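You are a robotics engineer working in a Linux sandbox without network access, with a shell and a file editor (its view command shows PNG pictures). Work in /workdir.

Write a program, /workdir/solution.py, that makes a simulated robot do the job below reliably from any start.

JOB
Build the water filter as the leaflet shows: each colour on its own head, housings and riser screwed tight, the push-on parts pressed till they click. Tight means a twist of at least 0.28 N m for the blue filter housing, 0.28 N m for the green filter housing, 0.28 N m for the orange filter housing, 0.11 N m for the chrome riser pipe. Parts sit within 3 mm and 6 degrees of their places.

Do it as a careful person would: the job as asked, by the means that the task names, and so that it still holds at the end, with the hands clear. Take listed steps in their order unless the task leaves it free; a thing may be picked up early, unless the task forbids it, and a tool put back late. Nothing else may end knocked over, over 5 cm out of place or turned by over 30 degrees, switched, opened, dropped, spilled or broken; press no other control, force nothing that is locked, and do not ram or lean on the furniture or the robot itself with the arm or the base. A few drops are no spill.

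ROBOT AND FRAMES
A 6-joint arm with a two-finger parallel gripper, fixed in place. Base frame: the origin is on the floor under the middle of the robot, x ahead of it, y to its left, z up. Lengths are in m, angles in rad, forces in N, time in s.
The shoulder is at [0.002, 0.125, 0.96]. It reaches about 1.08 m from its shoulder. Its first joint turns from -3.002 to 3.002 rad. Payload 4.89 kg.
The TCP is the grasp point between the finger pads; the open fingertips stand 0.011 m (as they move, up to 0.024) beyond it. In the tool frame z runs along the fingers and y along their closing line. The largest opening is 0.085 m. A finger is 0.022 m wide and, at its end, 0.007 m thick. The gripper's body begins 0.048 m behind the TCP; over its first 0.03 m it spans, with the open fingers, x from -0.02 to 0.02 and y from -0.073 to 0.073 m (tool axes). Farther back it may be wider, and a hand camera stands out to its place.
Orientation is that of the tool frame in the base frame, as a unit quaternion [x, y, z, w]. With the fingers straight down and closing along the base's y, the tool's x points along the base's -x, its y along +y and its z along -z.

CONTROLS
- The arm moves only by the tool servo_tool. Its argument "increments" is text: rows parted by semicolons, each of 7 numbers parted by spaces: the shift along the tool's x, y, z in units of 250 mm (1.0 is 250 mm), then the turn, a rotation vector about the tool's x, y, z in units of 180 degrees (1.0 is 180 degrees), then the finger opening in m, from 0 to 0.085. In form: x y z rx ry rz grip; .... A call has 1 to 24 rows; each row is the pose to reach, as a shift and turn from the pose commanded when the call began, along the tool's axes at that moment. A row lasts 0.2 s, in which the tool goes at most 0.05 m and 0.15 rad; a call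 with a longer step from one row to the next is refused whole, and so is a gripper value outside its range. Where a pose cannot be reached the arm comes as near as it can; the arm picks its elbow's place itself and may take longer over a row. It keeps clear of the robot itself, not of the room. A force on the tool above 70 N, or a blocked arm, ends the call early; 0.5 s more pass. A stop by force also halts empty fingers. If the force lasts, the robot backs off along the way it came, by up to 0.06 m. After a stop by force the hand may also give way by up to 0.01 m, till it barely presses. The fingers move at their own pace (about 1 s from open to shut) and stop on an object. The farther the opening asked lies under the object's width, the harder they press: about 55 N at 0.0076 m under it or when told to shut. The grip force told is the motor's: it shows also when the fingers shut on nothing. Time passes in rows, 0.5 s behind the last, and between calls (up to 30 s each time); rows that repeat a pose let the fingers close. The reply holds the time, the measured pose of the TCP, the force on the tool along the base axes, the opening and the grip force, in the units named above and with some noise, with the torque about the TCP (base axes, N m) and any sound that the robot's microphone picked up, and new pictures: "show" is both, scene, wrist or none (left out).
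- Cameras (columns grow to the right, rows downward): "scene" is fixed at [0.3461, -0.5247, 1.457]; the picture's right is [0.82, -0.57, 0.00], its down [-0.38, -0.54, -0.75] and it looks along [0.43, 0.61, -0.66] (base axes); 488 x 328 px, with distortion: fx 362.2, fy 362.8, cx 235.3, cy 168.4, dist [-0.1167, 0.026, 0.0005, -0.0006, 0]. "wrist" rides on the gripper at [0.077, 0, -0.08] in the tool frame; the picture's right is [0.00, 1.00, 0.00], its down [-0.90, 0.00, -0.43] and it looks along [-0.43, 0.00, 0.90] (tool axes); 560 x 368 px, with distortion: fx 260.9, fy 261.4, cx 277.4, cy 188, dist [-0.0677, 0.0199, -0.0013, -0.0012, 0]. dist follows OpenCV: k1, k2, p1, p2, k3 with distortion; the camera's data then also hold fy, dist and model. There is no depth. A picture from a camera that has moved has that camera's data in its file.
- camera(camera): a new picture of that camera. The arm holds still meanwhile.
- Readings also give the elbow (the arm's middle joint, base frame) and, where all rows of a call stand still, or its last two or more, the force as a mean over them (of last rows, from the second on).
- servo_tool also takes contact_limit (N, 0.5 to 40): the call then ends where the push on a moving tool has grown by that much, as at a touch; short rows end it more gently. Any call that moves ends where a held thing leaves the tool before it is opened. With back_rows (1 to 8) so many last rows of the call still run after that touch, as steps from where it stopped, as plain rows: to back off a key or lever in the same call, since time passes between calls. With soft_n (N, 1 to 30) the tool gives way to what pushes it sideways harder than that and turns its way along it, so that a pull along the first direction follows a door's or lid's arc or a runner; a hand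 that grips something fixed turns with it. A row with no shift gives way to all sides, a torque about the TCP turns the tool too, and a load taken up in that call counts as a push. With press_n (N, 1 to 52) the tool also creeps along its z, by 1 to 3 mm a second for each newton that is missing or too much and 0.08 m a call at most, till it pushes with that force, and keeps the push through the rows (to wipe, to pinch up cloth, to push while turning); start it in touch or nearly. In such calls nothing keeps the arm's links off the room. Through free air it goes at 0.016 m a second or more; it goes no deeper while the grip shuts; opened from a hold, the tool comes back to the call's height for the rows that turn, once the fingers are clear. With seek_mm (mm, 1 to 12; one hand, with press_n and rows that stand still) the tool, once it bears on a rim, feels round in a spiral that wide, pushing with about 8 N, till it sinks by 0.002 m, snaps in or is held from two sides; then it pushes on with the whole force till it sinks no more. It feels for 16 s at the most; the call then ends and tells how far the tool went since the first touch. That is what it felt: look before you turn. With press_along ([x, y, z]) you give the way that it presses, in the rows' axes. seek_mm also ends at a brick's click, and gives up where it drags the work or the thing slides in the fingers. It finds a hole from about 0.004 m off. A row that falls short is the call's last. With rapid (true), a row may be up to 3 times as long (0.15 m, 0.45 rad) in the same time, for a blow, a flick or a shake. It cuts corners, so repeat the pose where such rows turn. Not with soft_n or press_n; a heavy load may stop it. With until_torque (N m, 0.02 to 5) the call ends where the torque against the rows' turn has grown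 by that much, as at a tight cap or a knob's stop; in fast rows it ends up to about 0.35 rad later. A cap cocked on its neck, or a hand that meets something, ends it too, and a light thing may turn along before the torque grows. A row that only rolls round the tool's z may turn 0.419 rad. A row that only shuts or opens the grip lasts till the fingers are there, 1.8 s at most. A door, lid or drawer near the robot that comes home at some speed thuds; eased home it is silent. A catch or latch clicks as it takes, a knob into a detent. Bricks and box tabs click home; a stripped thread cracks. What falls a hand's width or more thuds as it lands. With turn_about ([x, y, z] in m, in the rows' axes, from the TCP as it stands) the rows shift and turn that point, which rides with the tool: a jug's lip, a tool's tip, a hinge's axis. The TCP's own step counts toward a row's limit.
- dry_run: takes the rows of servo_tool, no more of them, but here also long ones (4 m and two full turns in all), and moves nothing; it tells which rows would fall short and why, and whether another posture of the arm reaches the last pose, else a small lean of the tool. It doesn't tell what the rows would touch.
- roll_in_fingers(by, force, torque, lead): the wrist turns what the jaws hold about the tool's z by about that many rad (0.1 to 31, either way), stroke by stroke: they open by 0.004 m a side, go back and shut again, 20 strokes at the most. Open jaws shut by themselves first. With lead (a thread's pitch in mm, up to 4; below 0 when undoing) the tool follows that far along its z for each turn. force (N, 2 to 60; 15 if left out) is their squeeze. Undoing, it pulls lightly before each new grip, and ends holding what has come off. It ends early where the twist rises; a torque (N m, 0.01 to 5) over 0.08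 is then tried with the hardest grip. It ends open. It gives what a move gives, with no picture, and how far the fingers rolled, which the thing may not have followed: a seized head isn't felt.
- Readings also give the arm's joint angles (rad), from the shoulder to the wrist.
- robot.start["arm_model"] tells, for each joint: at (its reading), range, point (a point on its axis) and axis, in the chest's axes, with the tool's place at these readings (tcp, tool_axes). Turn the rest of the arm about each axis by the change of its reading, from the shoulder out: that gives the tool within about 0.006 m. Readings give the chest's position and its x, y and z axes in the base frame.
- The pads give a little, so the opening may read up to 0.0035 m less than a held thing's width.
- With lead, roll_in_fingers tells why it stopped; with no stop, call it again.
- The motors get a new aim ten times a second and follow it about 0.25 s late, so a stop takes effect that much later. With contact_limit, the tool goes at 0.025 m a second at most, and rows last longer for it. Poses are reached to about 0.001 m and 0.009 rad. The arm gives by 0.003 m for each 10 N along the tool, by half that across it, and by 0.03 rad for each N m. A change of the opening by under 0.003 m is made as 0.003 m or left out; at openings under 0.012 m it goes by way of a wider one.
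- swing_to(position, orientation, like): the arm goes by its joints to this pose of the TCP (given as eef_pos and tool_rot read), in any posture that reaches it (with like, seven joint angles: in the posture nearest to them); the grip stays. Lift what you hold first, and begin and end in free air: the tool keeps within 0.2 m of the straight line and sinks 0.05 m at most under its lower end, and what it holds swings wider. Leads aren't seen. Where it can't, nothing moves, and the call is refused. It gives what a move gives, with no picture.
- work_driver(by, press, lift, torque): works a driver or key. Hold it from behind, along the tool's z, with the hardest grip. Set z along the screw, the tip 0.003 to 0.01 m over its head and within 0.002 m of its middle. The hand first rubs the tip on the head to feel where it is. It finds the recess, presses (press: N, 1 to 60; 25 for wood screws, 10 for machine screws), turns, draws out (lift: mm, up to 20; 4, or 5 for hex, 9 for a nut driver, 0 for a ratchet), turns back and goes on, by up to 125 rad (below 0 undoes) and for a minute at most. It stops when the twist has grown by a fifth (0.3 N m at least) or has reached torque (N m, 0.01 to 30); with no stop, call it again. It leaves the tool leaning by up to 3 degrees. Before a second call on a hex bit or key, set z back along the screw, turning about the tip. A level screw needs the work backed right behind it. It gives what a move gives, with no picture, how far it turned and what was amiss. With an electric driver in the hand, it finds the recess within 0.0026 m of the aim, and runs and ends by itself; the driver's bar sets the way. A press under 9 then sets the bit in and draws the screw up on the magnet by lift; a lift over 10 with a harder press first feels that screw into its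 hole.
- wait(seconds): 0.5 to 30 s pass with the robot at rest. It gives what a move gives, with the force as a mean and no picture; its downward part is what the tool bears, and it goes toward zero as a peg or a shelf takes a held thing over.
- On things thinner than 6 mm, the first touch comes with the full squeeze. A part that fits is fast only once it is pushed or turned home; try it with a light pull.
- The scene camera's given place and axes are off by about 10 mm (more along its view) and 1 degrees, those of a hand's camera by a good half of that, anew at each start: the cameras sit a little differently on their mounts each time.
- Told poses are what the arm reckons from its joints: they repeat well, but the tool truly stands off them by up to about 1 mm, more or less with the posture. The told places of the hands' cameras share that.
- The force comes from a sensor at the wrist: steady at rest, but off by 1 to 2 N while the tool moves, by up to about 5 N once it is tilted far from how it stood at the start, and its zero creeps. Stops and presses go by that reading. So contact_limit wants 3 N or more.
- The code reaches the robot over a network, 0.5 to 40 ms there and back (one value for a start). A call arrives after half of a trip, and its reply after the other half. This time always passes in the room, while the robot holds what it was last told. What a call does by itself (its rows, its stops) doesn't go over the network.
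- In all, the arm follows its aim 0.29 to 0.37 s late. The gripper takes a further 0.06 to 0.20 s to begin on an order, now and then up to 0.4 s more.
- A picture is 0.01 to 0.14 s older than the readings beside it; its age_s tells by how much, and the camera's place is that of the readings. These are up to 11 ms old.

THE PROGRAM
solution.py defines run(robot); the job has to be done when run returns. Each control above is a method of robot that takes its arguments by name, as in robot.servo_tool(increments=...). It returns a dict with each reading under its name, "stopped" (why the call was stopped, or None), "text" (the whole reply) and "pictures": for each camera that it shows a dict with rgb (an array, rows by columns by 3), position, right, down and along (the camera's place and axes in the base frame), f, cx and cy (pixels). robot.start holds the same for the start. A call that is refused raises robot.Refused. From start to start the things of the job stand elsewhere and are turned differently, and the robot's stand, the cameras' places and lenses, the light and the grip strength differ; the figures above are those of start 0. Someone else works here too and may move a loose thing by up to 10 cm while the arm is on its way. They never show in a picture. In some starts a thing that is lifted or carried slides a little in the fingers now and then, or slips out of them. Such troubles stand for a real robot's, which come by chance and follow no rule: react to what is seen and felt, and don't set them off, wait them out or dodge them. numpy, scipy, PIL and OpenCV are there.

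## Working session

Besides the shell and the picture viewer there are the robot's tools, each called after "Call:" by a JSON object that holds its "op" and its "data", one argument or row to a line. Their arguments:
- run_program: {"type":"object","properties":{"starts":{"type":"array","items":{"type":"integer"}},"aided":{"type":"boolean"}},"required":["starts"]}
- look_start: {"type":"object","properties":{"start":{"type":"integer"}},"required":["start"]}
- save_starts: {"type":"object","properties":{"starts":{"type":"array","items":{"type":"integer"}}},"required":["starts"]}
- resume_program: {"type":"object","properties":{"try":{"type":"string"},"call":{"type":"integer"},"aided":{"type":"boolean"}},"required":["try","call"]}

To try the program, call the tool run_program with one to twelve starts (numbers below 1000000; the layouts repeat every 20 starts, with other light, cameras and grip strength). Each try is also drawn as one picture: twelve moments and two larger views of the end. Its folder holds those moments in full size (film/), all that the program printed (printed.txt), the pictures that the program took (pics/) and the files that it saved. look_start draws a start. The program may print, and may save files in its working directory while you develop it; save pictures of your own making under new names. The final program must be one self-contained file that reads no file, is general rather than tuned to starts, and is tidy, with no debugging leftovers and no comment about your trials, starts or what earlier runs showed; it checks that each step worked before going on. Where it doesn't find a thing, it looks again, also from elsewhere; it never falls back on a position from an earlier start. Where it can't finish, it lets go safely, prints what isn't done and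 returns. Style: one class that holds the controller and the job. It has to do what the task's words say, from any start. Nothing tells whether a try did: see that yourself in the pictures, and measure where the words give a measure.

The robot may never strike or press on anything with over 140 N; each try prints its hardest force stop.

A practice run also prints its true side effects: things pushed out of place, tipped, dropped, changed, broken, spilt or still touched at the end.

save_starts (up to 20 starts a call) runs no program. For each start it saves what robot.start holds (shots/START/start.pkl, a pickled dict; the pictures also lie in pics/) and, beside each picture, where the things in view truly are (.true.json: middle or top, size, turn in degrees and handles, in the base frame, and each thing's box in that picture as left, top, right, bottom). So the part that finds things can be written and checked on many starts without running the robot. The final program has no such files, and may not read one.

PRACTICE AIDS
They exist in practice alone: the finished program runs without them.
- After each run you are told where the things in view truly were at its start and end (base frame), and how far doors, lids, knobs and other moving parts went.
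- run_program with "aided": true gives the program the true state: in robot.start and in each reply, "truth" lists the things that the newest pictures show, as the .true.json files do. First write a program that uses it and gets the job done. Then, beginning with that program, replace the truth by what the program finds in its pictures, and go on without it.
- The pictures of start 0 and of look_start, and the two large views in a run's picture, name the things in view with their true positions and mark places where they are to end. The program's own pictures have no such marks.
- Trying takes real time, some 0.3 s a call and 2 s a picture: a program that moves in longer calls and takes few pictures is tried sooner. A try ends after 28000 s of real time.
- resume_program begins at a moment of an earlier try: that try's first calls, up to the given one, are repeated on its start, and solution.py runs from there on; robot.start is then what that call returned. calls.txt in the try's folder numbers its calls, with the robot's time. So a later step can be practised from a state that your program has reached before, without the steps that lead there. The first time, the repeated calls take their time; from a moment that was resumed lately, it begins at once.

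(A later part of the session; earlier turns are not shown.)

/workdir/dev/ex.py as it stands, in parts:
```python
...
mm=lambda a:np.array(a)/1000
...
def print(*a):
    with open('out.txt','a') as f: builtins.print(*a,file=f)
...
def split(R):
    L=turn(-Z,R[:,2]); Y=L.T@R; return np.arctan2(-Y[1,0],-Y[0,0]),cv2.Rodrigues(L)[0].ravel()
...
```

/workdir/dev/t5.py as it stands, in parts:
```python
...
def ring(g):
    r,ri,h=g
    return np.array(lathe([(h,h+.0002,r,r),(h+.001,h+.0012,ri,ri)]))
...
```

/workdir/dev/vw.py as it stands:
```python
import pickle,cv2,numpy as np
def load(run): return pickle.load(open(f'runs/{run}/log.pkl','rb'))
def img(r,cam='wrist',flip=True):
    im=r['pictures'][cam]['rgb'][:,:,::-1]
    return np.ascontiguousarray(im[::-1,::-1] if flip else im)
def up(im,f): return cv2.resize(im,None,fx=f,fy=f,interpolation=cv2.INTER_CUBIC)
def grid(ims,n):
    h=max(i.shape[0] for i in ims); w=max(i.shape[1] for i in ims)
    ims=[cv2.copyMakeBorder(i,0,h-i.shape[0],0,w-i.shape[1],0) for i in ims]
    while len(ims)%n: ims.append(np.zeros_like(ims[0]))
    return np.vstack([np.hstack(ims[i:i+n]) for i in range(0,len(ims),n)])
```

View /workdir/v/a.png

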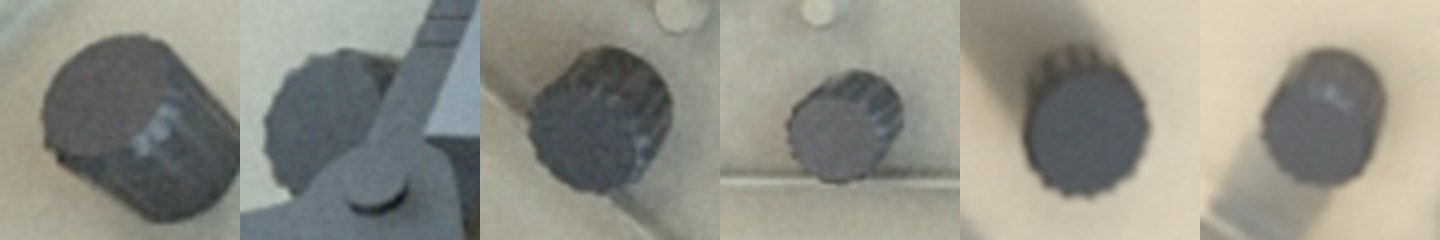

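```bash
cd /workdir
cat dev/t1.py; df -h /workdir | tail -1; du -sh runs; ls runs/022_start1/pics | head -4; cat runs/022_start1/pics/$(ls runs/022_start1/pics | grep json | head -1) | head -c 700; python3 - <<'E'
import pickle,numpy as np
from scipy.spatial.transform import Rotation as Rot
for s in range(0,20,3):
    r=pickle.load(open(f'/workdir/shots/{s}/start.pkl','rb')); p=r['pictures']['wrist']; R=Rot.from_quat(r['tool_rot']).as_matrix()
    print(s,r['eef_pos'],np.round(R.T@(np.array(p['position'])-r['eef_pos']),3),np.round(R.T@p['along'],2),np.round(R.T@p['right'],2),round(p['f']),p['rgb'].shape,r['pictures']['scene']['position'])
E
```

```text
import sys; sys.path.insert(0,'dev')
from vis import *; from vw import grid,load
for s in range(10):
    L=load(f'005_start{s}'); V=[View(r) for n,r in L if n=='cal']; t=truth(L,'water filter base')[0]
    B=lambda x: pose(x[:3],rv([0,0,x[3]]))
    x0=np.r_[t['centre'][:2],0.76,np.radians(t['yaw']),np.zeros(6)]
    dots=np.array([[-.091,-.026,0],[-.009,-.026,0],[.073,-.026,0]])
    obs=[]
    for v in V:
        for c,d in zip(['blue','green','orange'],dots):
            ce,ar=blobs(v,c,0.3); uv=v.proj(app(B(x0),d))
            if len(ce):
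                e=np.linalg.norm(ce-uv,axis=1)+ (ar>600)*100
                if e.min()<14: obs.append((v,d,ce[e.argmin()]))
    f=lambda x:np.concatenate([v.proj(app(B(x),d),v.told@delta(x[4:]))-u for v,d,u in obs])
    r=least_squares(f,x0,loss='soft_l1',x_scale=0.01); x=r.x
    def build(y):
        S=[]
        for i in range(3):
            u=y[10]+(i-1)*y[11]
            S+=lathe([(0,0.0002,y[12],y[12])],(u,-0.026,0))
        return np.array(S),B(y),delta(y[4:10])
    y,m,fr=fit(V,build,np.r_[x,-.009,.082,.007],prior=[1]*10+[1e-6,1,1],spacing=0.001,reaches=(3,2,1.5))
    print(s,len(obs),'%.2f'%np.median(abs(r.fun)),np.round(1000*(y[:3]-x0[:3]),1),np.round(np.degrees(y[3]),2),t['yaw'],np.round(y[4:7]*1000,1),np.round(np.degrees(y[7:10]),2),np.round(y[11:]*1000,2),'%.2f %.2f'%(m,fr))
    pickle.dump(y,open(f'dev/cal{s}.pkl','wb'))
/dev/vda        252G  2.3G   79G   3% /
886M	runs
403_wrist.json
403_wrist.png
411_wrist.json
411_wrist.png
{"position": [0.6472, 0.1013, 0.9588], "right": [-0.7827, 0.6224, -0.0069], "down": [0.5616, 0.7108, 0.4236], "along": [0.2686, 0.3277, -0.9058], "f": 260.9, "cx": 277.4, "cy": 188.0, "fy": 261.4, "dist": [-0.0677, 0.0199, -0.0013, -0.0012, 0], "model": "radial", "age_s": 0.042}0 [0.4781, 0.3418, 1.0595] [ 0.076  0.    -0.08 ] [-0.43  0.    0.9 ] [ 0.  1. -0.] 261 (368, 560, 3) [ 0.3461 -0.5247  1.457 ]
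3 [0.5418, 0.1424, 0.9944] [ 0.078  0.    -0.08 ] [-0.43 -0.    0.9 ] [0. 1. 0.] 261 (368, 560, 3) [0.461  0.2351 1.8748]
6 [0.5601, -0.0169, 1.0343] [ 0.076 -0.    -0.08 ] [-0.43 -0.    0.9 ] [-0.  1.  0.] 261 (368, 560, 3) [0.187  0.8553 1.4666]
9 [0.4848, -0.1557, 0.9968] [ 0.076 -0.001 -0.08 ] [-0.43 -0.    0.9 ] [0. 1. 0.] 261 (368, 560, 3) [0.3966 0.2854 1.7887]
12 [0.4648, -0.3577, 1.0597] [ 0.076 -0.    -0.08 ] [-0.43 -0.    0.9 ] [0. 1. 0.] 261 (368, 560, 3) [0.3725 0.1484 1.8454]
15 [0.5375, -0.3551, 1.0043] [ 0.076  0.001 -0.08 ] [-0.43 -0.    0.9 ] [-0.  1.  0.] 261 (368, 560, 3) [0.3984 0.1463 1.7768]
18 [0.2665, -0.3475, 0.9916] [ 0.077 -0.001 -0.08 ] [-0.43 -0.    0.9 ] [-0.  1.  0.] 261 (368, 560, 3) [0.3569 0.1253 1.9002]
```

```bash
mkdir -p /workdir/src; cd /workdir; cat > src/a_head.py <<'E'
"""Builds the water filter of the leaflet, guided by the wrist camera and the force sensor.

Poses are 4 x 4 matrices in the robot's frame. A part's own frame has its origin in the middle of
its lower end and z along its axis; the arm of the elbow and of the spout points along its -y.
The filter base's frame lies on its top face, with x to its right and y to its back.
"""
import itertools
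import re
from types import SimpleNamespace

import cv2
import numpy as np
from scipy import ndimage
from scipy.optimize import least_squares
from scipy.spatial.transform import Rotation

MM = 0.001
X, Y, Z = np.eye(3)
norm = np.linalg.norm
inv = np.linalg.inv


# ------------------------------------------------------------------------------------- geometry
def rot(vector):
    return cv2.Rodrigues(np.array(vector, float))[0]


def rotvec(R):
    return Rotation.from_matrix(R).as_rotvec()


def pose(p=(0, 0, 0), R=np.eye(3)):
    T = np.eye(4)
    T[:3, :3], T[:3, 3] = R, p
    return T


def nudge(x):
    """The pose made of a shift and a rotation vector."""
    return pose(x[:3], rot(x[3:6]))


def shifted(T, d):
    return pose(T[:3, 3] + d, T[:3, :3])


def apply(T, points):
    return np.asarray(points) @ T[:3, :3].T + T[:3, 3]


def unit(v):
    return v / (norm(v, axis=-1, keepdims=True) + 1e-12)


def heading(angle):
    return np.array([np.cos(angle), np.sin(angle), 0.0])


def azimuth(v):
    return np.arctan2(v[1], v[0])


def wrap(angle, about=0.0):
    return (angle - about + np.pi) % (2 * np.pi) - np.pi + about


def swing(a, b):
    """The least rotation vector that takes direction a to direction b."""
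    axis = np.cross(a, b)
    return unit(axis) * np.arctan2(norm(axis), a @ b)


def hanging(yaw, lean=(0, 0, 0)):
    """The tool with its fingers down, turned about the vertical and then leant."""
    return rot(lean) @ rot(yaw * Z) @ np.diag([-1.0, 1.0, -1.0])


def yaw_and_lean(R):
    lean = swing(-Z, R[:, 2])
    return azimuth(-(rot(-lean) @ R)[:, 0]), lean


def tilt(T):
    """The angle between a frame's z and the vertical, whichever way it points."""
    return np.arccos(min(1.0, abs(T[2, 2])))


def circle(count):
    angles = np.arange(count) * 2 * np.pi / count
    return np.c_[np.cos(angles), np.sin(angles), np.zeros(count)]


# A solid is a cone between two points: (a, b, radius at a, radius at b, whether its rims show).
def lathe(sections, at=(0, 0, 0), axis=Z):
    """Solids round an axis from (from, to, radius, end radius), in mm."""
    return np.array([np.r_[MM * np.r_[at + axis * z0, at + axis * z1, r0, r1], 1]
                     for z0, z1, r0, r1 in sections])


def tube(points, radius):
    return np.array([np.r_[MM * np.r_[a, b, radius, radius], 0] for a, b in zip(points, points[1:])])


def placed(T, solids):
    return np.c_[apply(T, solids[:, :3]), apply(T, solids[:, 3:6]), solids[:, 6:]]


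def across(axis):
    first = unit(np.cross(axis, [0.31, 0.52, 0.79]))
    return first, np.cross(axis, first)


def on_surface(solids, along, angle):
    """Surface points, one on each solid, and the direction round the axis there."""
    span = solids[:, 3:6] - solids[:, :3]
    first, second = across(unit(span))
    radial = first * np.cos(angle)[:, None] + second * np.sin(angle)[:, None]
    radius = solids[:, 6] + (solids[:, 7] - solids[:, 6]) * along
    points = solids[:, :3] + span * along[:, None] + radial * radius[:, None]
    return points, np.cross(unit(span), radial)


def hidden(solids, points, eye, skin=0.3 * MM):
    """Which points lie behind or inside the solids, seen from the eye."""
    span = solids[:, 3:6] - solids[:, :3]
    length, axis = norm(span, axis=1)[:, None], unit(span)[:, None]
    start, ray = points[None] - solids[:, None, :3], (eye - points)[None]
    height, climb = (start * axis).sum(-1), (ray * axis).sum(-1) + 1e-12
    t0, t1 = (skin - height) / climb, (length - skin - height) / climb
    enter, leave = np.maximum(np.minimum(t0, t1), 0), np.minimum(np.maximum(t0, t1), 1)
    start, ray = start - height[..., None] * axis, ray - climb[..., None] * axis
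    t = np.clip(-(start * ray).sum(-1) / ((ray ** 2).sum(-1) + 1e-12), enter, leave)
    radius = solids[:, 6:7] + (solids[:, 7:8] - solids[:, 6:7]) * (height + t * climb) / length
    inside = norm(start + t[..., None] * ray, axis=-1) < radius - skin
    return ((leave > enter) & (length > 2 * skin) & inside).any(0)


def outline(solids, eye, spacing):
    """Points and tangents of the rims and flanks that the eye sees."""
    rows = []
    for i, solid in enumerate(solids):
        span, to_eye = solid[3:6] - solid[:3], eye - solid[:3]
        length, axis = norm(span), unit(span)
        for end in ((0, 1) if length > 0.5 * MM else (1,)) if solid[8] else ():
            count = max(10, int(2 * np.pi * solid[6 + end] / spacing))
            rows += [(i, end, 2 * np.pi * k / count, 0) for k in range(count)]
        side = np.array(across(axis)) @ to_eye
        graze = (solid[6] - (solid[6] - solid[7]) / length * (to_eye @ axis)) / (norm(side) + 1e-9)
        count = round(length * norm(side) / norm(to_eye) / spacing)
        if abs(graze) < 1:
            rows += [(i, (k + 0.5) / count, azimuth(side) + sign * np.arccos(graze), 1)
                     for sign in (-1, 1) for k in range(count)]
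    index, along, angle, flank = np.array(rows).T
    chosen = solids[index.astype(int)]
    points, tangents = on_surface(chosen, along, angle)
    tangents = np.where(flank[:, None], unit(on_surface(chosen, along + 0.01, angle)[0] - points), tangents)
    seen = ~hidden(solids, points, eye)
    return points[seen], tangents[seen]


def solid_distance(solids, points):
    """Each point's distance from the nearest solid, below zero inside."""
    span = solids[:, 3:6] - solids[:, :3]
    axis, half = unit(span), norm(span, axis=1) / 2
    offset = points[:, None] - (solids[:, :3] + span / 2)
    height = np.einsum("psk,sk->ps", offset, axis)
    out = np.sqrt(np.maximum((offset ** 2).sum(-1) - height ** 2, 0)) - solids[:, 6:8].max(1)
    beyond = abs(height) - half
    return (np.hypot(np.maximum(out, 0), np.maximum(beyond, 0)) + np.minimum(np.maximum(out, beyond), 0)).min(1)


def box_distance(T, low, high, points):
    local = apply(inv(T), points)
    out = np.maximum(low - local, local - high)
    return norm(np.maximum(out, 0), axis=1) + np.minimum(out.max(1), 0)


def fingertip(opening):
    """How far the fingertips stand beyond the TCP; the linkage swings them out as they close."""
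    return np.sqrt(0.0567 ** 2 - (0.037 - (0.085 - opening) / 2) ** 2) - 0.032


def finger_points(opening, side):
    """Points on one finger's skin, in the tool's frame."""
    back = np.array([0, 3, 6.5, 10, 14, 19, 25, 31, 37]) * MM
    thick = np.interp(back, [0, 0.010, 0.036], [0.007, 0.012, 0.015])
    return np.array([(x, side * (opening / 2 + share * t), fingertip(opening) - b)
                     for b, t in zip(back, thick) for share in (0, 0.5, 1)
                     for x in np.linspace(-0.011, 0.011, 7 if b < 0.012 else 3)])


def linkage_balls(opening):
    """Balls (x, y, z, radius) that cover the links behind the fingers."""
    half, tip = opening / 2, fingertip(opening)
    inner, outer = np.array([half + 0.0075, tip - 0.0445]), np.array([half + 0.0255, tip - 0.051])
    links = ((inner, outer, 0.008), (inner, (0.0132, -0.0775), 0.013), (outer, (0.06, -0.08), 0.006))
    return np.array([(x, side * y, z, 0.007) for a, b, width in links for y, z in np.linspace(a, b, 5)
                     for x in (-width, 0, width) for side in (-1, 1)])


# The palm, the wrist, and the camera with its bracket.
HAND_BALLS = np.array([(0, 0, -0.102, 0.042), (0, 0, -0.14, 0.048), (0, 0, -0.19, 0.052), (0, 0, -0.245, 0.068),
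                       (0.05, 0, -0.11, 0.025), (0.083, -0.012, -0.092, 0.028), (0.083, 0.012, -0.092, 0.028)])


# ------------------------------------------------------------------------------------- pictures
def project(view, points, camera=None):
    camera = view.camera if camera is None else camera
    local = (points - camera[:3, 3]) @ camera[:3, :3]
    depth = np.maximum(local[..., 2], MM)
    x, y = np.clip(local[..., 0] / depth, -1.6, 1.6), np.clip(local[..., 1] / depth, -1.6, 1.6)
    k1, k2, p1, p2, k3 = view.dist
    r2 = x * x + y * y
    k = 1 + r2 * (k1 + r2 * (k2 + r2 * k3))
    return np.stack([x * k + 2 * p1 * x * y + p2 * (r2 + 2 * x * x),
                     y * k + p1 * (r2 + 2 * y * y) + 2 * p2 * x * y], -1) * view.focal + view.centre


def on_plane(view, pixels, z):
    """Where the rays through these pixels meet the level plane at height z."""
    K = np.array([[view.focal[0], 0, view.centre[0]], [0, view.focal[1], view.centre[1]], [0, 0, 1]])
    flat = cv2.undistortPoints(np.array(pixels, float).reshape(-1, 1, 2), K, view.dist)[:, 0]
    rays = np.c_[flat, np.ones(len(flat))] @ view.camera[:3, :3].T
    return view.camera[:3, 3] + rays * ((z - view.camera[2, 3]) / rays[:, 2:])


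def sample(image, pixels):
    if image.ndim == 3:
        return np.stack([sample(image[..., c], pixels) for c in range(image.shape[2])], -1)
    return ndimage.map_coordinates(image, [pixels[..., 1], pixels[..., 0]], order=1, mode="nearest")


def in_sight(view, points, blockers=()):
    """Which points are in the picture and behind neither the fingers nor the blocking solids."""
    seen = sample(view.clear, project(view, points)) > 0.99
    return seen & ~hidden(blockers, points, view.camera[:3, 3]) if len(blockers) else seen


def image_normals(view, points, tangents):
    pixels = project(view, points)
    along = unit(project(view, points + 0.1 * MM * tangents) - pixels)
    return pixels, along, np.c_[-along[:, 1], along[:, 0]]


def find_edges(view, points, tangents, reach):
    """The best edge within reach (pixels) across each outline point: place, normal and weight."""
    pixels, along, normal = image_normals(view, points, tangents)
    steps = np.arange(-reach - 1, reach + 1.01, 0.5)
    line = pixels[:, None] + normal[:, None] * steps[:, None]
    profile = np.mean([sample(view.image, line + k * along[:, None]) for k in (-0.8, 0, 0.8)], axis=0)
    slope = norm(profile[:, 2:] - profile[:, :-2], axis=-1)
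    before, here, after, steps = slope[:, :-2], slope[:, 1:-1], slope[:, 2:], steps[2:-2]
    score = ((here >= before) & (here >= after)) * np.sqrt(here) * np.exp(-(steps / reach) ** 2)
    best = np.arange(len(points)), score.argmax(1)
    a, b, c = before[best], here[best], after[best]
    offset = steps[best[1]] + 0.5 * np.clip(0.5 * (a - c) / (a - 2 * b + c - 1e-9), -0.5, 0.5)
    return pixels + normal * offset[:, None], normal, np.clip((b - 3) / 20, 0, 1) * (score[best] > 0)


def find_cord(view, points, tangents, reach):
    """Like find_edges, for the middle of a sealing ring's dark cord."""
    pixels, _, normal = image_normals(view, points, tangents)
    half = view.focal[0] * CORD / ((points - view.camera[:3, 3]) @ view.camera[:3, 2])
    steps = np.arange(-reach, reach + 0.01, 0.25)
    light = np.log(view.image.max(2) + 15)

    def at(offset):
        return sample(light, pixels[:, None] + normal[:, None] * (steps + offset[:, None])[..., None])

    falls, rises = np.maximum(at(-half - 1) - at(1 - half), 0), np.maximum(at(half + 1) - at(half - 1), 0)
    score = np.sqrt(falls * rises) * np.exp(-0.5 * (steps / reach) ** 2)
    return pixels + normal * steps[score.argmax(1), None], normal, np.clip(score.max(1) / 0.3 - 0.2, 0, 1)


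def fit(views, model, x, spread, reaches, blockers=(), solids=None):
    """Fits a model to the edges in the views.

    model(x) gives the thing's pose and the camera's correction; spread is how far each unknown may
    be off. Without solids the thing is a sealing ring. Returns x and the share of outline found.
    """
    x = np.array(x, float)
    first, stiffness = x.copy(), 1 / np.array(spread, float) ** 2
    for reach in reaches:
        T, correction = model(x)
        found = []
        for view in views:
            view.camera = view.told @ correction
            if solids is None:
                points, tangents = RING_RADIUS * circle(72), np.cross(Z, circle(72))
            else:
                points, tangents = outline(solids, apply(inv(T), view.camera[:3, 3]), 1.5 * MM)
            seen = in_sight(view, apply(T, points), blockers)
            if seen.any():
                finder = find_cord if solids is None else find_edges
                found.append((view, points[seen],
                              *finder(view, apply(T, points[seen]), tangents[seen] @ T[:3, :3].T, reach)))
        if not found:
            return first, 0.0

        def misses(y):
            T, correction = model(y)
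            return np.concatenate([((project(v, apply(T, p), v.told @ correction) - edge) * n).sum(1)
                                   for v, p, edge, n, _ in found])

        weight, miss = np.concatenate([f[-1] for f in found]), misses(x)
        J = np.array([(misses(x + 1e-5 * d) - miss) / 1e-5 for d in np.eye(len(x))]).T
        step = np.zeros(len(x))
        for _ in range(7):
            w = weight / (1 + ((miss + J @ step) / (0.3 * reach)) ** 2)
            step = -np.linalg.solve((J.T * w) @ J + np.diag(stiffness), (J.T * w) @ miss + stiffness * (x - first))
        x = x + step
    return x, float(np.sum(weight * (abs(miss + J @ step) < 0.8)) / max(len(weight), 20))


HUES = {"blue": (218, 28), "green": (130, 35), "orange": (26, 14), "red": (358, 14)}


def hue_match(image, colour):
    """How well each pixel has the colour's hue, from 0 to 1, and its saturation."""
    hue, saturation, value = cv2.split(cv2.cvtColor(np.float32(image / 255), cv2.COLOR_RGB2HSV))
    middle, width = HUES[colour]
    off = abs((hue - middle + 180) % 360 - 180)
    return np.clip(3 - 2.5 * off / width, 0, 1) * (value > 0.06), saturation


def round_spots(view, colour):
    """Middles and radii (pixels) of the compact patches of a colour, at several strengths."""
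    match, saturation = hue_match(view.image, colour)
    spots = []
    for level in (0.15, 0.25, 0.4, 0.55):
        mask = (match > 0.5) & (saturation > level) & (view.clear > 0)
        _, _, stats, middles = cv2.connectedComponentsWithStats(mask.astype(np.uint8))
        spots += [(*m, np.sqrt(area / np.pi)) for (_, _, w, h, area), m in zip(stats[1:], middles[1:])
                  if area > 20 and area > 0.5 * max(w, h) ** 2 * 0.75]
    return np.array(spots).reshape(-1, 3)

E
cat > src/b_parts.py <<'E'

# ---------------------------------------------------------------------------------------- parts
BASE_HEIGHT = 32 * MM
BASE_HALF = np.array([155, 60]) * MM
HEAD_X = {"blue": -92, "green": -9, "orange": 74}
HEAD_Y, DOT_Y, HEAD_TOP = 16, -26, 15
DOTS = np.vstack([lathe([(0, 0.2, 7, 7)], (x, DOT_Y, 0)) for x in HEAD_X.values()])
RING_RADIUS, CORD = 25.15 * MM, 2 * MM

E
cat > src/c_arm.py <<'E'

class FilterBuilder:
    """The arm's controller and the job."""

    def __init__(self, robot):
        self.robot = robot
        self.reply = robot.start
        self.grip = 0.085
        model = robot.start["arm_model"]
        self.joints = [i for i, (low, high) in enumerate(model["range"]) if high > low]
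        chest = np.array(robot.start["chest position"])
        self.limits = np.array(model["range"])[self.joints]
        self.rest_angles = np.array(model["at"])[self.joints]
        self.rest_points = np.array(model["point"])[self.joints] + chest
        self.rest_axes = unit(np.array(model["axis"])[self.joints])
        self.rest_tool = pose(np.array(model["tcp"]) + chest, self.tool[:3, :3])
        self.correction = np.eye(4)  # from the camera's told pose to its true one
        self.mount = inv(self.tool) @ self.make_view(robot.start).told
        self.base = None

    # ------------------------------------------------------------------------------ kinematics
    @property
    def tool(self):
        return pose(self.reply["eef_pos"], Rotation.from_quat(self.reply["tool_rot"]).as_matrix())

    @property
    def angles(self):
        return np.array(self.reply["joint angles"])[self.joints]

    def forward(self, angles):
        """The tool's pose, and a point on each joint's axis with that axis."""
        T, points, axes = np.eye(4), [], []
        for axis, point, change in zip(self.rest_axes, self.rest_points, angles - self.rest_angles):
            points.append(apply(T, point))
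            axes.append(T[:3, :3] @ axis)
            R = rot(axis * change)
            T = T @ pose(point - R @ point, R)
        return T @ self.rest_tool, np.array(points), np.array(axes)

    def solve(self, T):
        """Joint angles for a pose in the arm's present posture, or None if it is out of easy reach."""
        angles = self.rest_angles.copy()
        turn = azimuth(T[:3, 3]) - azimuth(self.rest_tool[:3, 3])
        angles[0] += turn
        angles[5] += turn - wrap(yaw_and_lean(T[:3, :3])[0] - yaw_and_lean(self.rest_tool[:3, :3])[0])
        for _ in range(25):
            now, points, axes = self.forward(angles)
            error = np.r_[T[:3, 3] - now[:3, 3], 0.3 * rotvec(T[:3, :3] @ now[:3, :3].T)]
            if norm(error) < 0.3 * MM:
                angles[5] = wrap(angles[5])
                inside = (angles > self.limits[:, 0] + 0.2).all() and (angles < self.limits[:, 1] - 0.2).all()
                return angles if inside and angles[2] > 0.33 else None
            J = np.vstack([np.cross(axes, now[:3, 3] - points).T, 0.3 * axes.T])
            step = np.linalg.solve(J.T @ J + 1e-4 * np.eye(6), J.T @ error)
            angles += step * min(1, 0.4 / abs(step).max())
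        return None

    def within_reach(self, T):
        """The pose, leant outward and turned as little as the arm needs; None if that doesn't help."""
        outward = np.cross(unit(T[:3, 3] * [1, 1, 0]), Z)
        for lean, turn in itertools.product(np.arange(0, 0.9, 0.1), (0, 0.35, -0.35)):
            leant = pose(T[:3, 3], rot(outward * lean) @ T[:3, :3] @ rot(turn * Z))
            if self.solve(leant) is not None:
                return leant
        return None

    def arc(self, start, goal):
        """Poses along a straight line, turning the way round that keeps the last joint in its range."""
        (yaw0, lean0), (yaw1, lean1) = yaw_and_lean(start[:3, :3]), yaw_and_lean(goal[:3, :3])
        q0, q1 = (self.angles if q is None else q for q in (self.solve(start), self.solve(goal)))
        turn = wrap(yaw1 - yaw0, (q1[0] - q1[5]) - (q0[0] - q0[5]))
        shift = goal[:3, 3] - start[:3, 3]
        count = int(max(norm(shift) / 0.045, (abs(turn) + norm(lean1 - lean0)) / 0.135)) + 1
        return [pose(start[:3, 3] + s * shift, hanging(yaw0 + s * turn, lean0 + s * (lean1 - lean0)))
                for s in np.arange(1, count + 1) / count]

    # ---------------------------------------------------------------------------------- motion
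    def servo(self, rows, **options):
        """Runs rows of (shift, rotation vector) in the tool's axes; returns why it stopped early."""
        text = "; ".join(" ".join(f"{v:.6f}" for v in (*row[:3] / 0.25, *row[3:] / np.pi, self.grip)) for row in rows)
        self.reply = self.robot.servo_tool(increments=text, **options)
        return self.reply["stopped"]

    def follow(self, poses, step=0.046, turn=0.14, **options):
        """Goes through the poses; returns why it stopped early. Losing the grip doesn't stop it."""
        path, last = [], self.tool
        for goal in poses:
            shift, spin = goal[:3, 3] - last[:3, 3], rotvec(last[:3, :3].T @ goal[:3, :3])
            count = int(max(norm(shift) / step, norm(spin) / turn)) + 1
            path += [pose(last[:3, 3] + s * shift, last[:3, :3] @ rot(s * spin))
                     for s in np.arange(1, count + 1) / count]
            last = goal
        path.append(last)
        while path:
            steps = [inv(self.tool) @ T for T in path[:24]]
            rows = [np.r_[T[:3, 3], rotvec(T[:3, :3])] for T in steps]
            lead = int(max(norm(rows[0][:3]) / 0.049, norm(rows[0][3:]) / 0.148))
            if lead:
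                path.insert(0, self.tool @ nudge(rows[0] / (lead + 1)))
                continue
            if self.servo(rows, **options):
                return self.reply["text"]
            path = path[24:]
        return None

    def set_grip(self, opening):
        self.grip = float(np.clip(opening, 0, 0.085))
        self.servo([np.zeros(6)] * 3)
        return self.reply["opening"]

    def travel(self, goal):
        return self.follow(self.arc(self.tool, goal))

    # --------------------------------------------------------------------------------- looking
    def make_view(self, reply):
        picture = reply["pictures"]["wrist"]
        U, _, V = np.linalg.svd(np.array([picture["right"], picture["down"], picture["along"]]).T)
        told = pose(picture["position"], U @ V)
        view = SimpleNamespace(image=cv2.GaussianBlur(np.float32(picture["rgb"]), (0, 0), 0.7),
                               focal=np.array([picture["f"], picture.get("fy", picture["f"])]),
                               centre=np.array([picture["cx"], picture["cy"]]),
                               dist=np.array(picture.get("dist", np.zeros(5)), float),
                               told=told, camera=told @ self.correction, tool=self.tool,
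                               opening=self.reply["opening"])
        self.mask_fingers(view)
        return view

    @staticmethod
    def mask_fingers(view):
        view.clear = np.zeros(view.image.shape[:2], np.float32)
        view.clear[3:-3, 3:-3] = 1
        for side in (-1, 1):
            links = np.array([b[:3] + b[3] * d for b in linkage_balls(view.opening) if b[1] * side > 0
                              for d in (X, Y, -Y, Z)])
            for points in (finger_points(view.opening, side), links):
                hull = cv2.convexHull(np.int32(project(view, apply(view.tool, points))))
                cv2.fillConvexPoly(view.clear, hull, 0)
                cv2.polylines(view.clear, [hull], True, 0, 7)

    def snap(self):
        return self.make_view(self.robot.camera(camera="wrist"))

    def viewpoint(self, target, distance, yaw, lean=(0, 0, 0)):
        """The tool's pose that shows the target from this far, just clear of the fingertips."""
        R = hanging(yaw, lean)
        camera = self.mount @ self.correction
        return pose(target - R @ (camera[:3, 3] + distance * camera[:3, :3] @ unit(Z - 0.12 * Y)), R)

    def view_from(self, target, distance, yaw, lean=(0, 0, 0)):
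        outward = np.cross(unit(target * [1, 1, 0]), Z)
        for more in np.arange(0, 0.8, 0.1):
            T = self.viewpoint(target, distance, yaw, lean + more * outward)
            if self.solve(T) is not None:
                self.travel(T)
                break
        return self.snap()

    # -------------------------------------------------------------------------------- the base
    def spot_base(self, view, radius, y, height):
        """The base's pose from three round marks in a row, blue, green and orange, or None."""
        spots = [round_spots(view, colour) for colour in HEAD_X]
        if not all(len(s) for s in spots):
            return None
        eye = view.camera[:3, 3]
        rays = [on_plane(view, s[:, :2], eye[2] - 1) - eye for s in spots]
        sizes = [s[:, 2] / view.focal[0] * (r @ view.camera[:3, 2]) for s, r in zip(spots, rays)]
        blue, green, orange = rays[0][:, None, None], rays[1][None, :, None], rays[2][None, None]
        depth = (HEAD_X["orange"] - HEAD_X["blue"]) * MM / (norm(orange - blue, axis=-1) + 1e-6)
        error = norm((blue + orange) / 2 - green, axis=-1) * depth / (4 * MM)
        for size in np.ix_(*sizes):
            error = error + abs(np.log(size * depth / radius)) / 0.3
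        if self.base is not None:
            error = error + abs(eye[2] - depth - height - self.base[2, 3]) / 0.03
        i, j, k = np.unravel_index(error.argmin(), error.shape)
        if error[i, j, k] > 3.5:
            return None
        R = rot(azimuth(rays[2][k] - rays[0][i]) * Z)
        return pose(eye + rays[1][j] * depth[i, 0, k] - R @ [HEAD_X["green"] * MM, y * MM, height], R)

    def find_base(self):
        """Looks down on the work top from several places until the three heads show."""
        height = self.tool[2, 3] + 0.08
        self.follow([shifted(self.tool, 0.08 * Z)])
        for reach, bearing in itertools.product((0.56, 0.68, 0.45), (0.25, -0.15, 0.65, -0.55)):
            self.travel(pose(reach * heading(bearing) + height * Z, hanging(bearing - 0.25)))
            base = self.spot_base(self.snap(), 24 * MM, HEAD_Y, 12 * MM)
            if base is not None and self.calibrate(base):
                return
        raise RuntimeError("the filter base was not found")

    def calibrate(self, base):
        """Finds the base's pose and the camera's true place on the hand from the base's three dots."""
        dots = DOTS[:, :3]
        ahead, side = azimuth(base[:3, 1]), -base[:3, 0]
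        x = np.r_[base[:3, 3], azimuth(base[:3, 0]), np.zeros(6)]
        first, spread = x.copy(), np.array([0.03, 0.03, 0.03, 0.1] + [0.02] * 3 + [0.03] * 3)
        views, marks = [], []

        def model(y):
            return pose(y[:3], rot(y[3] * Z)), nudge(y[4:])

        def misses(y):
            T, correction = model(y)
            return np.concatenate([project(v, apply(T, dot), v.told @ correction) - pixel
                                   for v, dot, pixel in marks] + [(y - first) / spread])

        for distance, turn, lean in ((0.3, 0, 0), (0.27, 0.7, 0), (0.24, 1.4, 0), (0.26, 2.4, -0.2), (0.23, 0, -0.45),
                                     (0.2, 0, 0), (0.27, 0, 0.3), (0.27, -0.7, 0), (0.23, -1.4, 0)):
            T, self.correction = model(x)
            view = self.view_from(apply(T, dots[1]), distance, ahead + turn, lean * side)
            views.append(view)
            for colour, dot in zip(HEAD_X, dots):
                spots, place = round_spots(view, colour), apply(T, dot)
                radius = 7 * MM * view.focal[0] / norm(place - view.camera[:3, 3])
                spots = spots[abs(np.log(spots[:, 2] / radius)) < 0.4]
                off = norm(spots[:, :2] - project(view, place), axis=1)
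                if len(spots) and off.min() < 3 * radius:
                    marks.append((view, dot, spots[off.argmin(), :2]))
            x = least_squares(misses, x, loss="soft_l1", x_scale=spread).x
        x, found = fit(views, model, x, spread, (3, 2, 1.5), solids=DOTS)
        print('cal', len(marks), found, np.round(x, 4))
        if len(marks) < 15 or found < 0.3:
            self.correction = np.eye(4)
            return False
        self.base, self.correction = model(x)
        return True

    def survey_views(self):
        """Pictures of the whole bench, in rows along the base."""
        ahead = azimuth(self.base[:3, 1])
        xs = np.linspace(-0.38, 0.38, 6)
        spots = [(x, -0.11) for x in xs] + [(x, 0.05) for x in xs[::-1]]
        return [self.view_from(apply(self.base, [x, y, -BASE_HEIGHT]), 0.33, ahead) for x, y in spots]
E
cat > dev/hook.py <<'E'


# ---- dev hook
import pickle as _pk, traceback as _tb
class _Proxy:
    def __init__(s, robot):
        s.r = robot; s.start = robot.start; s.Refused = robot.Refused; s.log = [('start', {}, s.slim(robot.start))]
    def slim(s, r):
        r = dict(r)
        if r.get('pictures'):
            r['pictures'] = {k: {**v, 'rgb': cv2.imencode('.png', v['rgb'])[1]} for k, v in r['pictures'].items()}
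        return r
    def __getattr__(s, name):
        def call(**kw):
            r = getattr(s.r, name)(**kw); s.log.append((name, kw, s.slim(r))); return r
        return call
def run(robot):
    p = _Proxy(robot)
    try:
        _main(p)
    finally:
        _pk.dump(p.log, open('log.pkl', 'wb'))
E
cat > dev/main_survey.py <<'E'
def _main(robot):
    b = FilterBuilder(robot); b.find_base(); b.survey_views()
E
cat src/a_head.py src/b_parts.py src/c_arm.py dev/hook.py dev/main_survey.py > solution.py; python3 -c "import solution"
```

```text
(no output)
```

Call:
{"op": "run_program", "data": {
  "starts": [0,1],
  "aided": true
}}

```text
start 0: the program ran to its end; ended at 49 s after 45 calls; force stops 0; side effects: none; picture: runs/023_start0/film.png
truly, at the start (base frame, m): water filter base middle [0.799, 0.202, 0.759], turned -94.0 degrees; black sealing ring middle [0.68, -0.034, 0.75], turned -90.0 degrees; black sealing ring middle [0.68, -0.11, 0.75], turned -90.0 degrees; black sealing ring middle [0.68, -0.186, 0.75], turned -90.0 degrees; sediment cartridge middle [0.674, 0.459, 0.754], turned 100.0 degrees; blue filter housing middle [0.787, 0.557, 0.793], turned -87.0 degrees; red vent cap middle [0.685, 0.062, 0.737], turned -149.0 degrees; carbon cartridge middle [0.679, 0.627, 0.775], turned -87.0 degrees; green filter housing middle [0.791, 0.478, 0.793], turned -87.0 degrees; red vent cap middle [0.752, -0.082, 0.744], turned -90.0 degrees; mineral cartridge middle [0.683, 0.551, 0.775], turned -87.0 degrees; orange filter housing middle [0.782, 0.636, 0.793], turned -87.0 degrees; red vent cap middle [0.827, -0.218, 0.744], turned 8.0 degrees; chrome riser pipe middle [0.84, -0.04, 0.801], turned -90.0 degrees; chrome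 swivel spout middle [0.816, -0.11, 0.772], turned -90.0 degrees; grey inlet elbow middle [0.749, -0.129, 0.745], turned -98.0 degrees
truly, at the end (base frame, m): water filter base middle [0.799, 0.202, 0.759], turned -94.0 degrees; black sealing ring middle [0.68, -0.034, 0.75], turned -90.0 degrees; black sealing ring middle [0.68, -0.11, 0.75], turned -90.0 degrees; black sealing ring middle [0.68, -0.186, 0.75], turned -90.0 degrees; sediment cartridge middle [0.674, 0.459, 0.754], turned 100.0 degrees; blue filter housing middle [0.787, 0.557, 0.793], turned -87.0 degrees; red vent cap middle [0.685, 0.062, 0.737], turned -149.0 degrees; carbon cartridge middle [0.679, 0.627, 0.775], turned -87.0 degrees; green filter housing middle [0.791, 0.478, 0.793], turned -87.0 degrees; red vent cap middle [0.752, -0.082, 0.744], turned -90.0 degrees; mineral cartridge middle [0.683, 0.551, 0.775], turned -87.0 degrees; orange filter housing middle [0.782, 0.636, 0.793], turned -87.0 degrees; red vent cap middle [0.827, -0.218, 0.744], turned 8.0 degrees; chrome riser pipe middle [0.84, -0.04, 0.801], turned -90.0 degrees; chrome swivel spout middle [0.816, -0.11, 0.772], turned -90.0 degrees; grey inlet elbow middle [0.749, -0.129, 0.745], turned -98.0 degrees
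cal 27 1.0 [ 8.0020e-01  2.0270e-01  7.6210e-01 -1.6327e+00  7.0000e-04 -5.3000e-03
  3.5000e-03  4.0000e-04 -6.0000e-04 -1.1200e-02]

start 1: the program ran to its end; ended at 46 s after 45 calls; force stops 0; side effects: none; picture: runs/023_start1/film.png
truly, at the start (base frame, m): water filter base middle [0.68, 0.15, 0.759], turned -90.0 degrees; black sealing ring middle [0.575, -0.083, 0.75], turned -89.0 degrees; black sealing ring middle [0.576, -0.159, 0.75], turned -89.0 degrees; black sealing ring middle [0.577, -0.235, 0.75], turned -89.0 degrees; sediment cartridge middle [0.576, 0.272, 0.747], turned -121.0 degrees; blue filter housing middle [0.692, 0.489, 0.793], turned -81.0 degrees; red vent cap middle [0.569, 0.028, 0.737], turned -151.0 degrees; carbon cartridge middle [0.577, 0.548, 0.775], turned -81.0 degrees; green filter housing middle [0.704, 0.411, 0.793], turned -81.0 degrees; red vent cap middle [0.648, -0.13, 0.744], turned -89.0 degrees; mineral cartridge middle [0.589, 0.473, 0.775], turned -81.0 degrees; orange filter housing middle [0.68, 0.567, 0.793], turned -81.0 degrees; red vent cap middle [0.648, -0.182, 0.744], turned -89.0 degrees; chrome riser pipe middle [0.735, -0.087, 0.801], turned -89.0 degrees; chrome swivel spout middle [0.679, -0.107, 0.745], turned 126.0 degrees; grey inlet elbow middle [0.768, -0.235, 0.745], turned -44.0 degrees
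truly, at the end (base frame, m): water filter base middle [0.68, 0.15, 0.759], turned -90.0 degrees; black sealing ring middle [0.575, -0.083, 0.75], turned -89.0 degrees; black sealing ring middle [0.576, -0.159, 0.75], turned -89.0 degrees; black sealing ring middle [0.577, -0.235, 0.75], turned -89.0 degrees; sediment cartridge middle [0.576, 0.272, 0.747], turned -121.0 degrees; blue filter housing middle [0.692, 0.489, 0.793], turned -81.0 degrees; red vent cap middle [0.569, 0.028, 0.737], turned -151.0 degrees; carbon cartridge middle [0.577, 0.548, 0.775], turned -81.0 degrees; green filter housing middle [0.704, 0.411, 0.793], turned -81.0 degrees; red vent cap middle [0.648, -0.13, 0.744], turned -89.0 degrees; mineral cartridge middle [0.589, 0.473, 0.775], turned -81.0 degrees; orange filter housing middle [0.68, 0.567, 0.793], turned -81.0 degrees; red vent cap middle [0.648, -0.182, 0.744], turned -89.0 degrees; chrome riser pipe middle [0.735, -0.087, 0.801], turned -89.0 degrees; chrome swivel spout middle [0.679, -0.107, 0.745], turned 126.0 degrees; grey inlet elbow middle [0.768, -0.235, 0.745], turned -44.0 degrees
cal 27 1.0 [ 6.7940e-01  1.5110e-01  7.6190e-01 -1.5725e+00 -5.0000e-04 -1.8000e-03
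 -4.4000e-03 -3.5000e-03  1.5000e-03 -1.2400e-02]
```

```bash
cd /workdir; cat > dev/rp.py <<'E'
"""replay of logged runs"""
import sys,pickle,cv2,numpy as np,glob,importlib.util
sys.path.insert(0,'/workdir/dev')
np.set_printoptions(suppress=True,linewidth=200,precision=4)
from vw import grid,up
def module(parts=None):
    import types
    m=types.ModuleType('sol'); src=''.join(open(f).read() for f in sorted(glob.glob('/workdir/src/*.py'))); open('/workdir/dev/_all.py','w').write(src); exec(compile(src,'/workdir/dev/_all.py','exec'),m.__dict__); return m
def fat(r):
    r=dict(r)
    if r.get('pictures'): r['pictures']={k:{**v,'rgb':cv2.imdecode(v['rgb'],1)} for k,v in r['pictures'].items()}
    return r
class Replay:
    class Refused(Exception): pass
    def __init__(s,run):
        s.log=pickle.load(open(glob.glob(f'/workdir/runs/{run}*/log.pkl')[0],'rb')); s.start=fat(s.log[0][2]); s.i=0
    def __getattr__(s,name):
        def call(**kw):
            s.i+=1; n,k,r=s.log[s.i]
            assert n==name,(s.i,n,name)
            return fat(r)
        return call
def bgr(v): return np.ascontiguousarray(np.uint8(v.image)[::-1,::-1,::-1])
E
python3 - <<'E'
import sys; sys.path.insert(0,'dev')
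from rp import *
S=module(); r=Replay('023_start0'); b=S.FilterBuilder(r); b.find_base(); V=b.survey_views()
ims=[]
for v in V:
    v.image=v.image*(0.6+0.4*v.clear[...,None])*1.3; ims.append(cv2.resize(bgr(v),None,fx=.7,fy=.7,interpolation=cv2.INTER_AREA))
cv2.imwrite('v/a.png',grid(ims,4))
E
```

```text
cal 27 1.0 [ 0.8002  0.2027  0.7621 -1.6327  0.0007 -0.0053  0.0035  0.0004 -0.0006 -0.0112]
```

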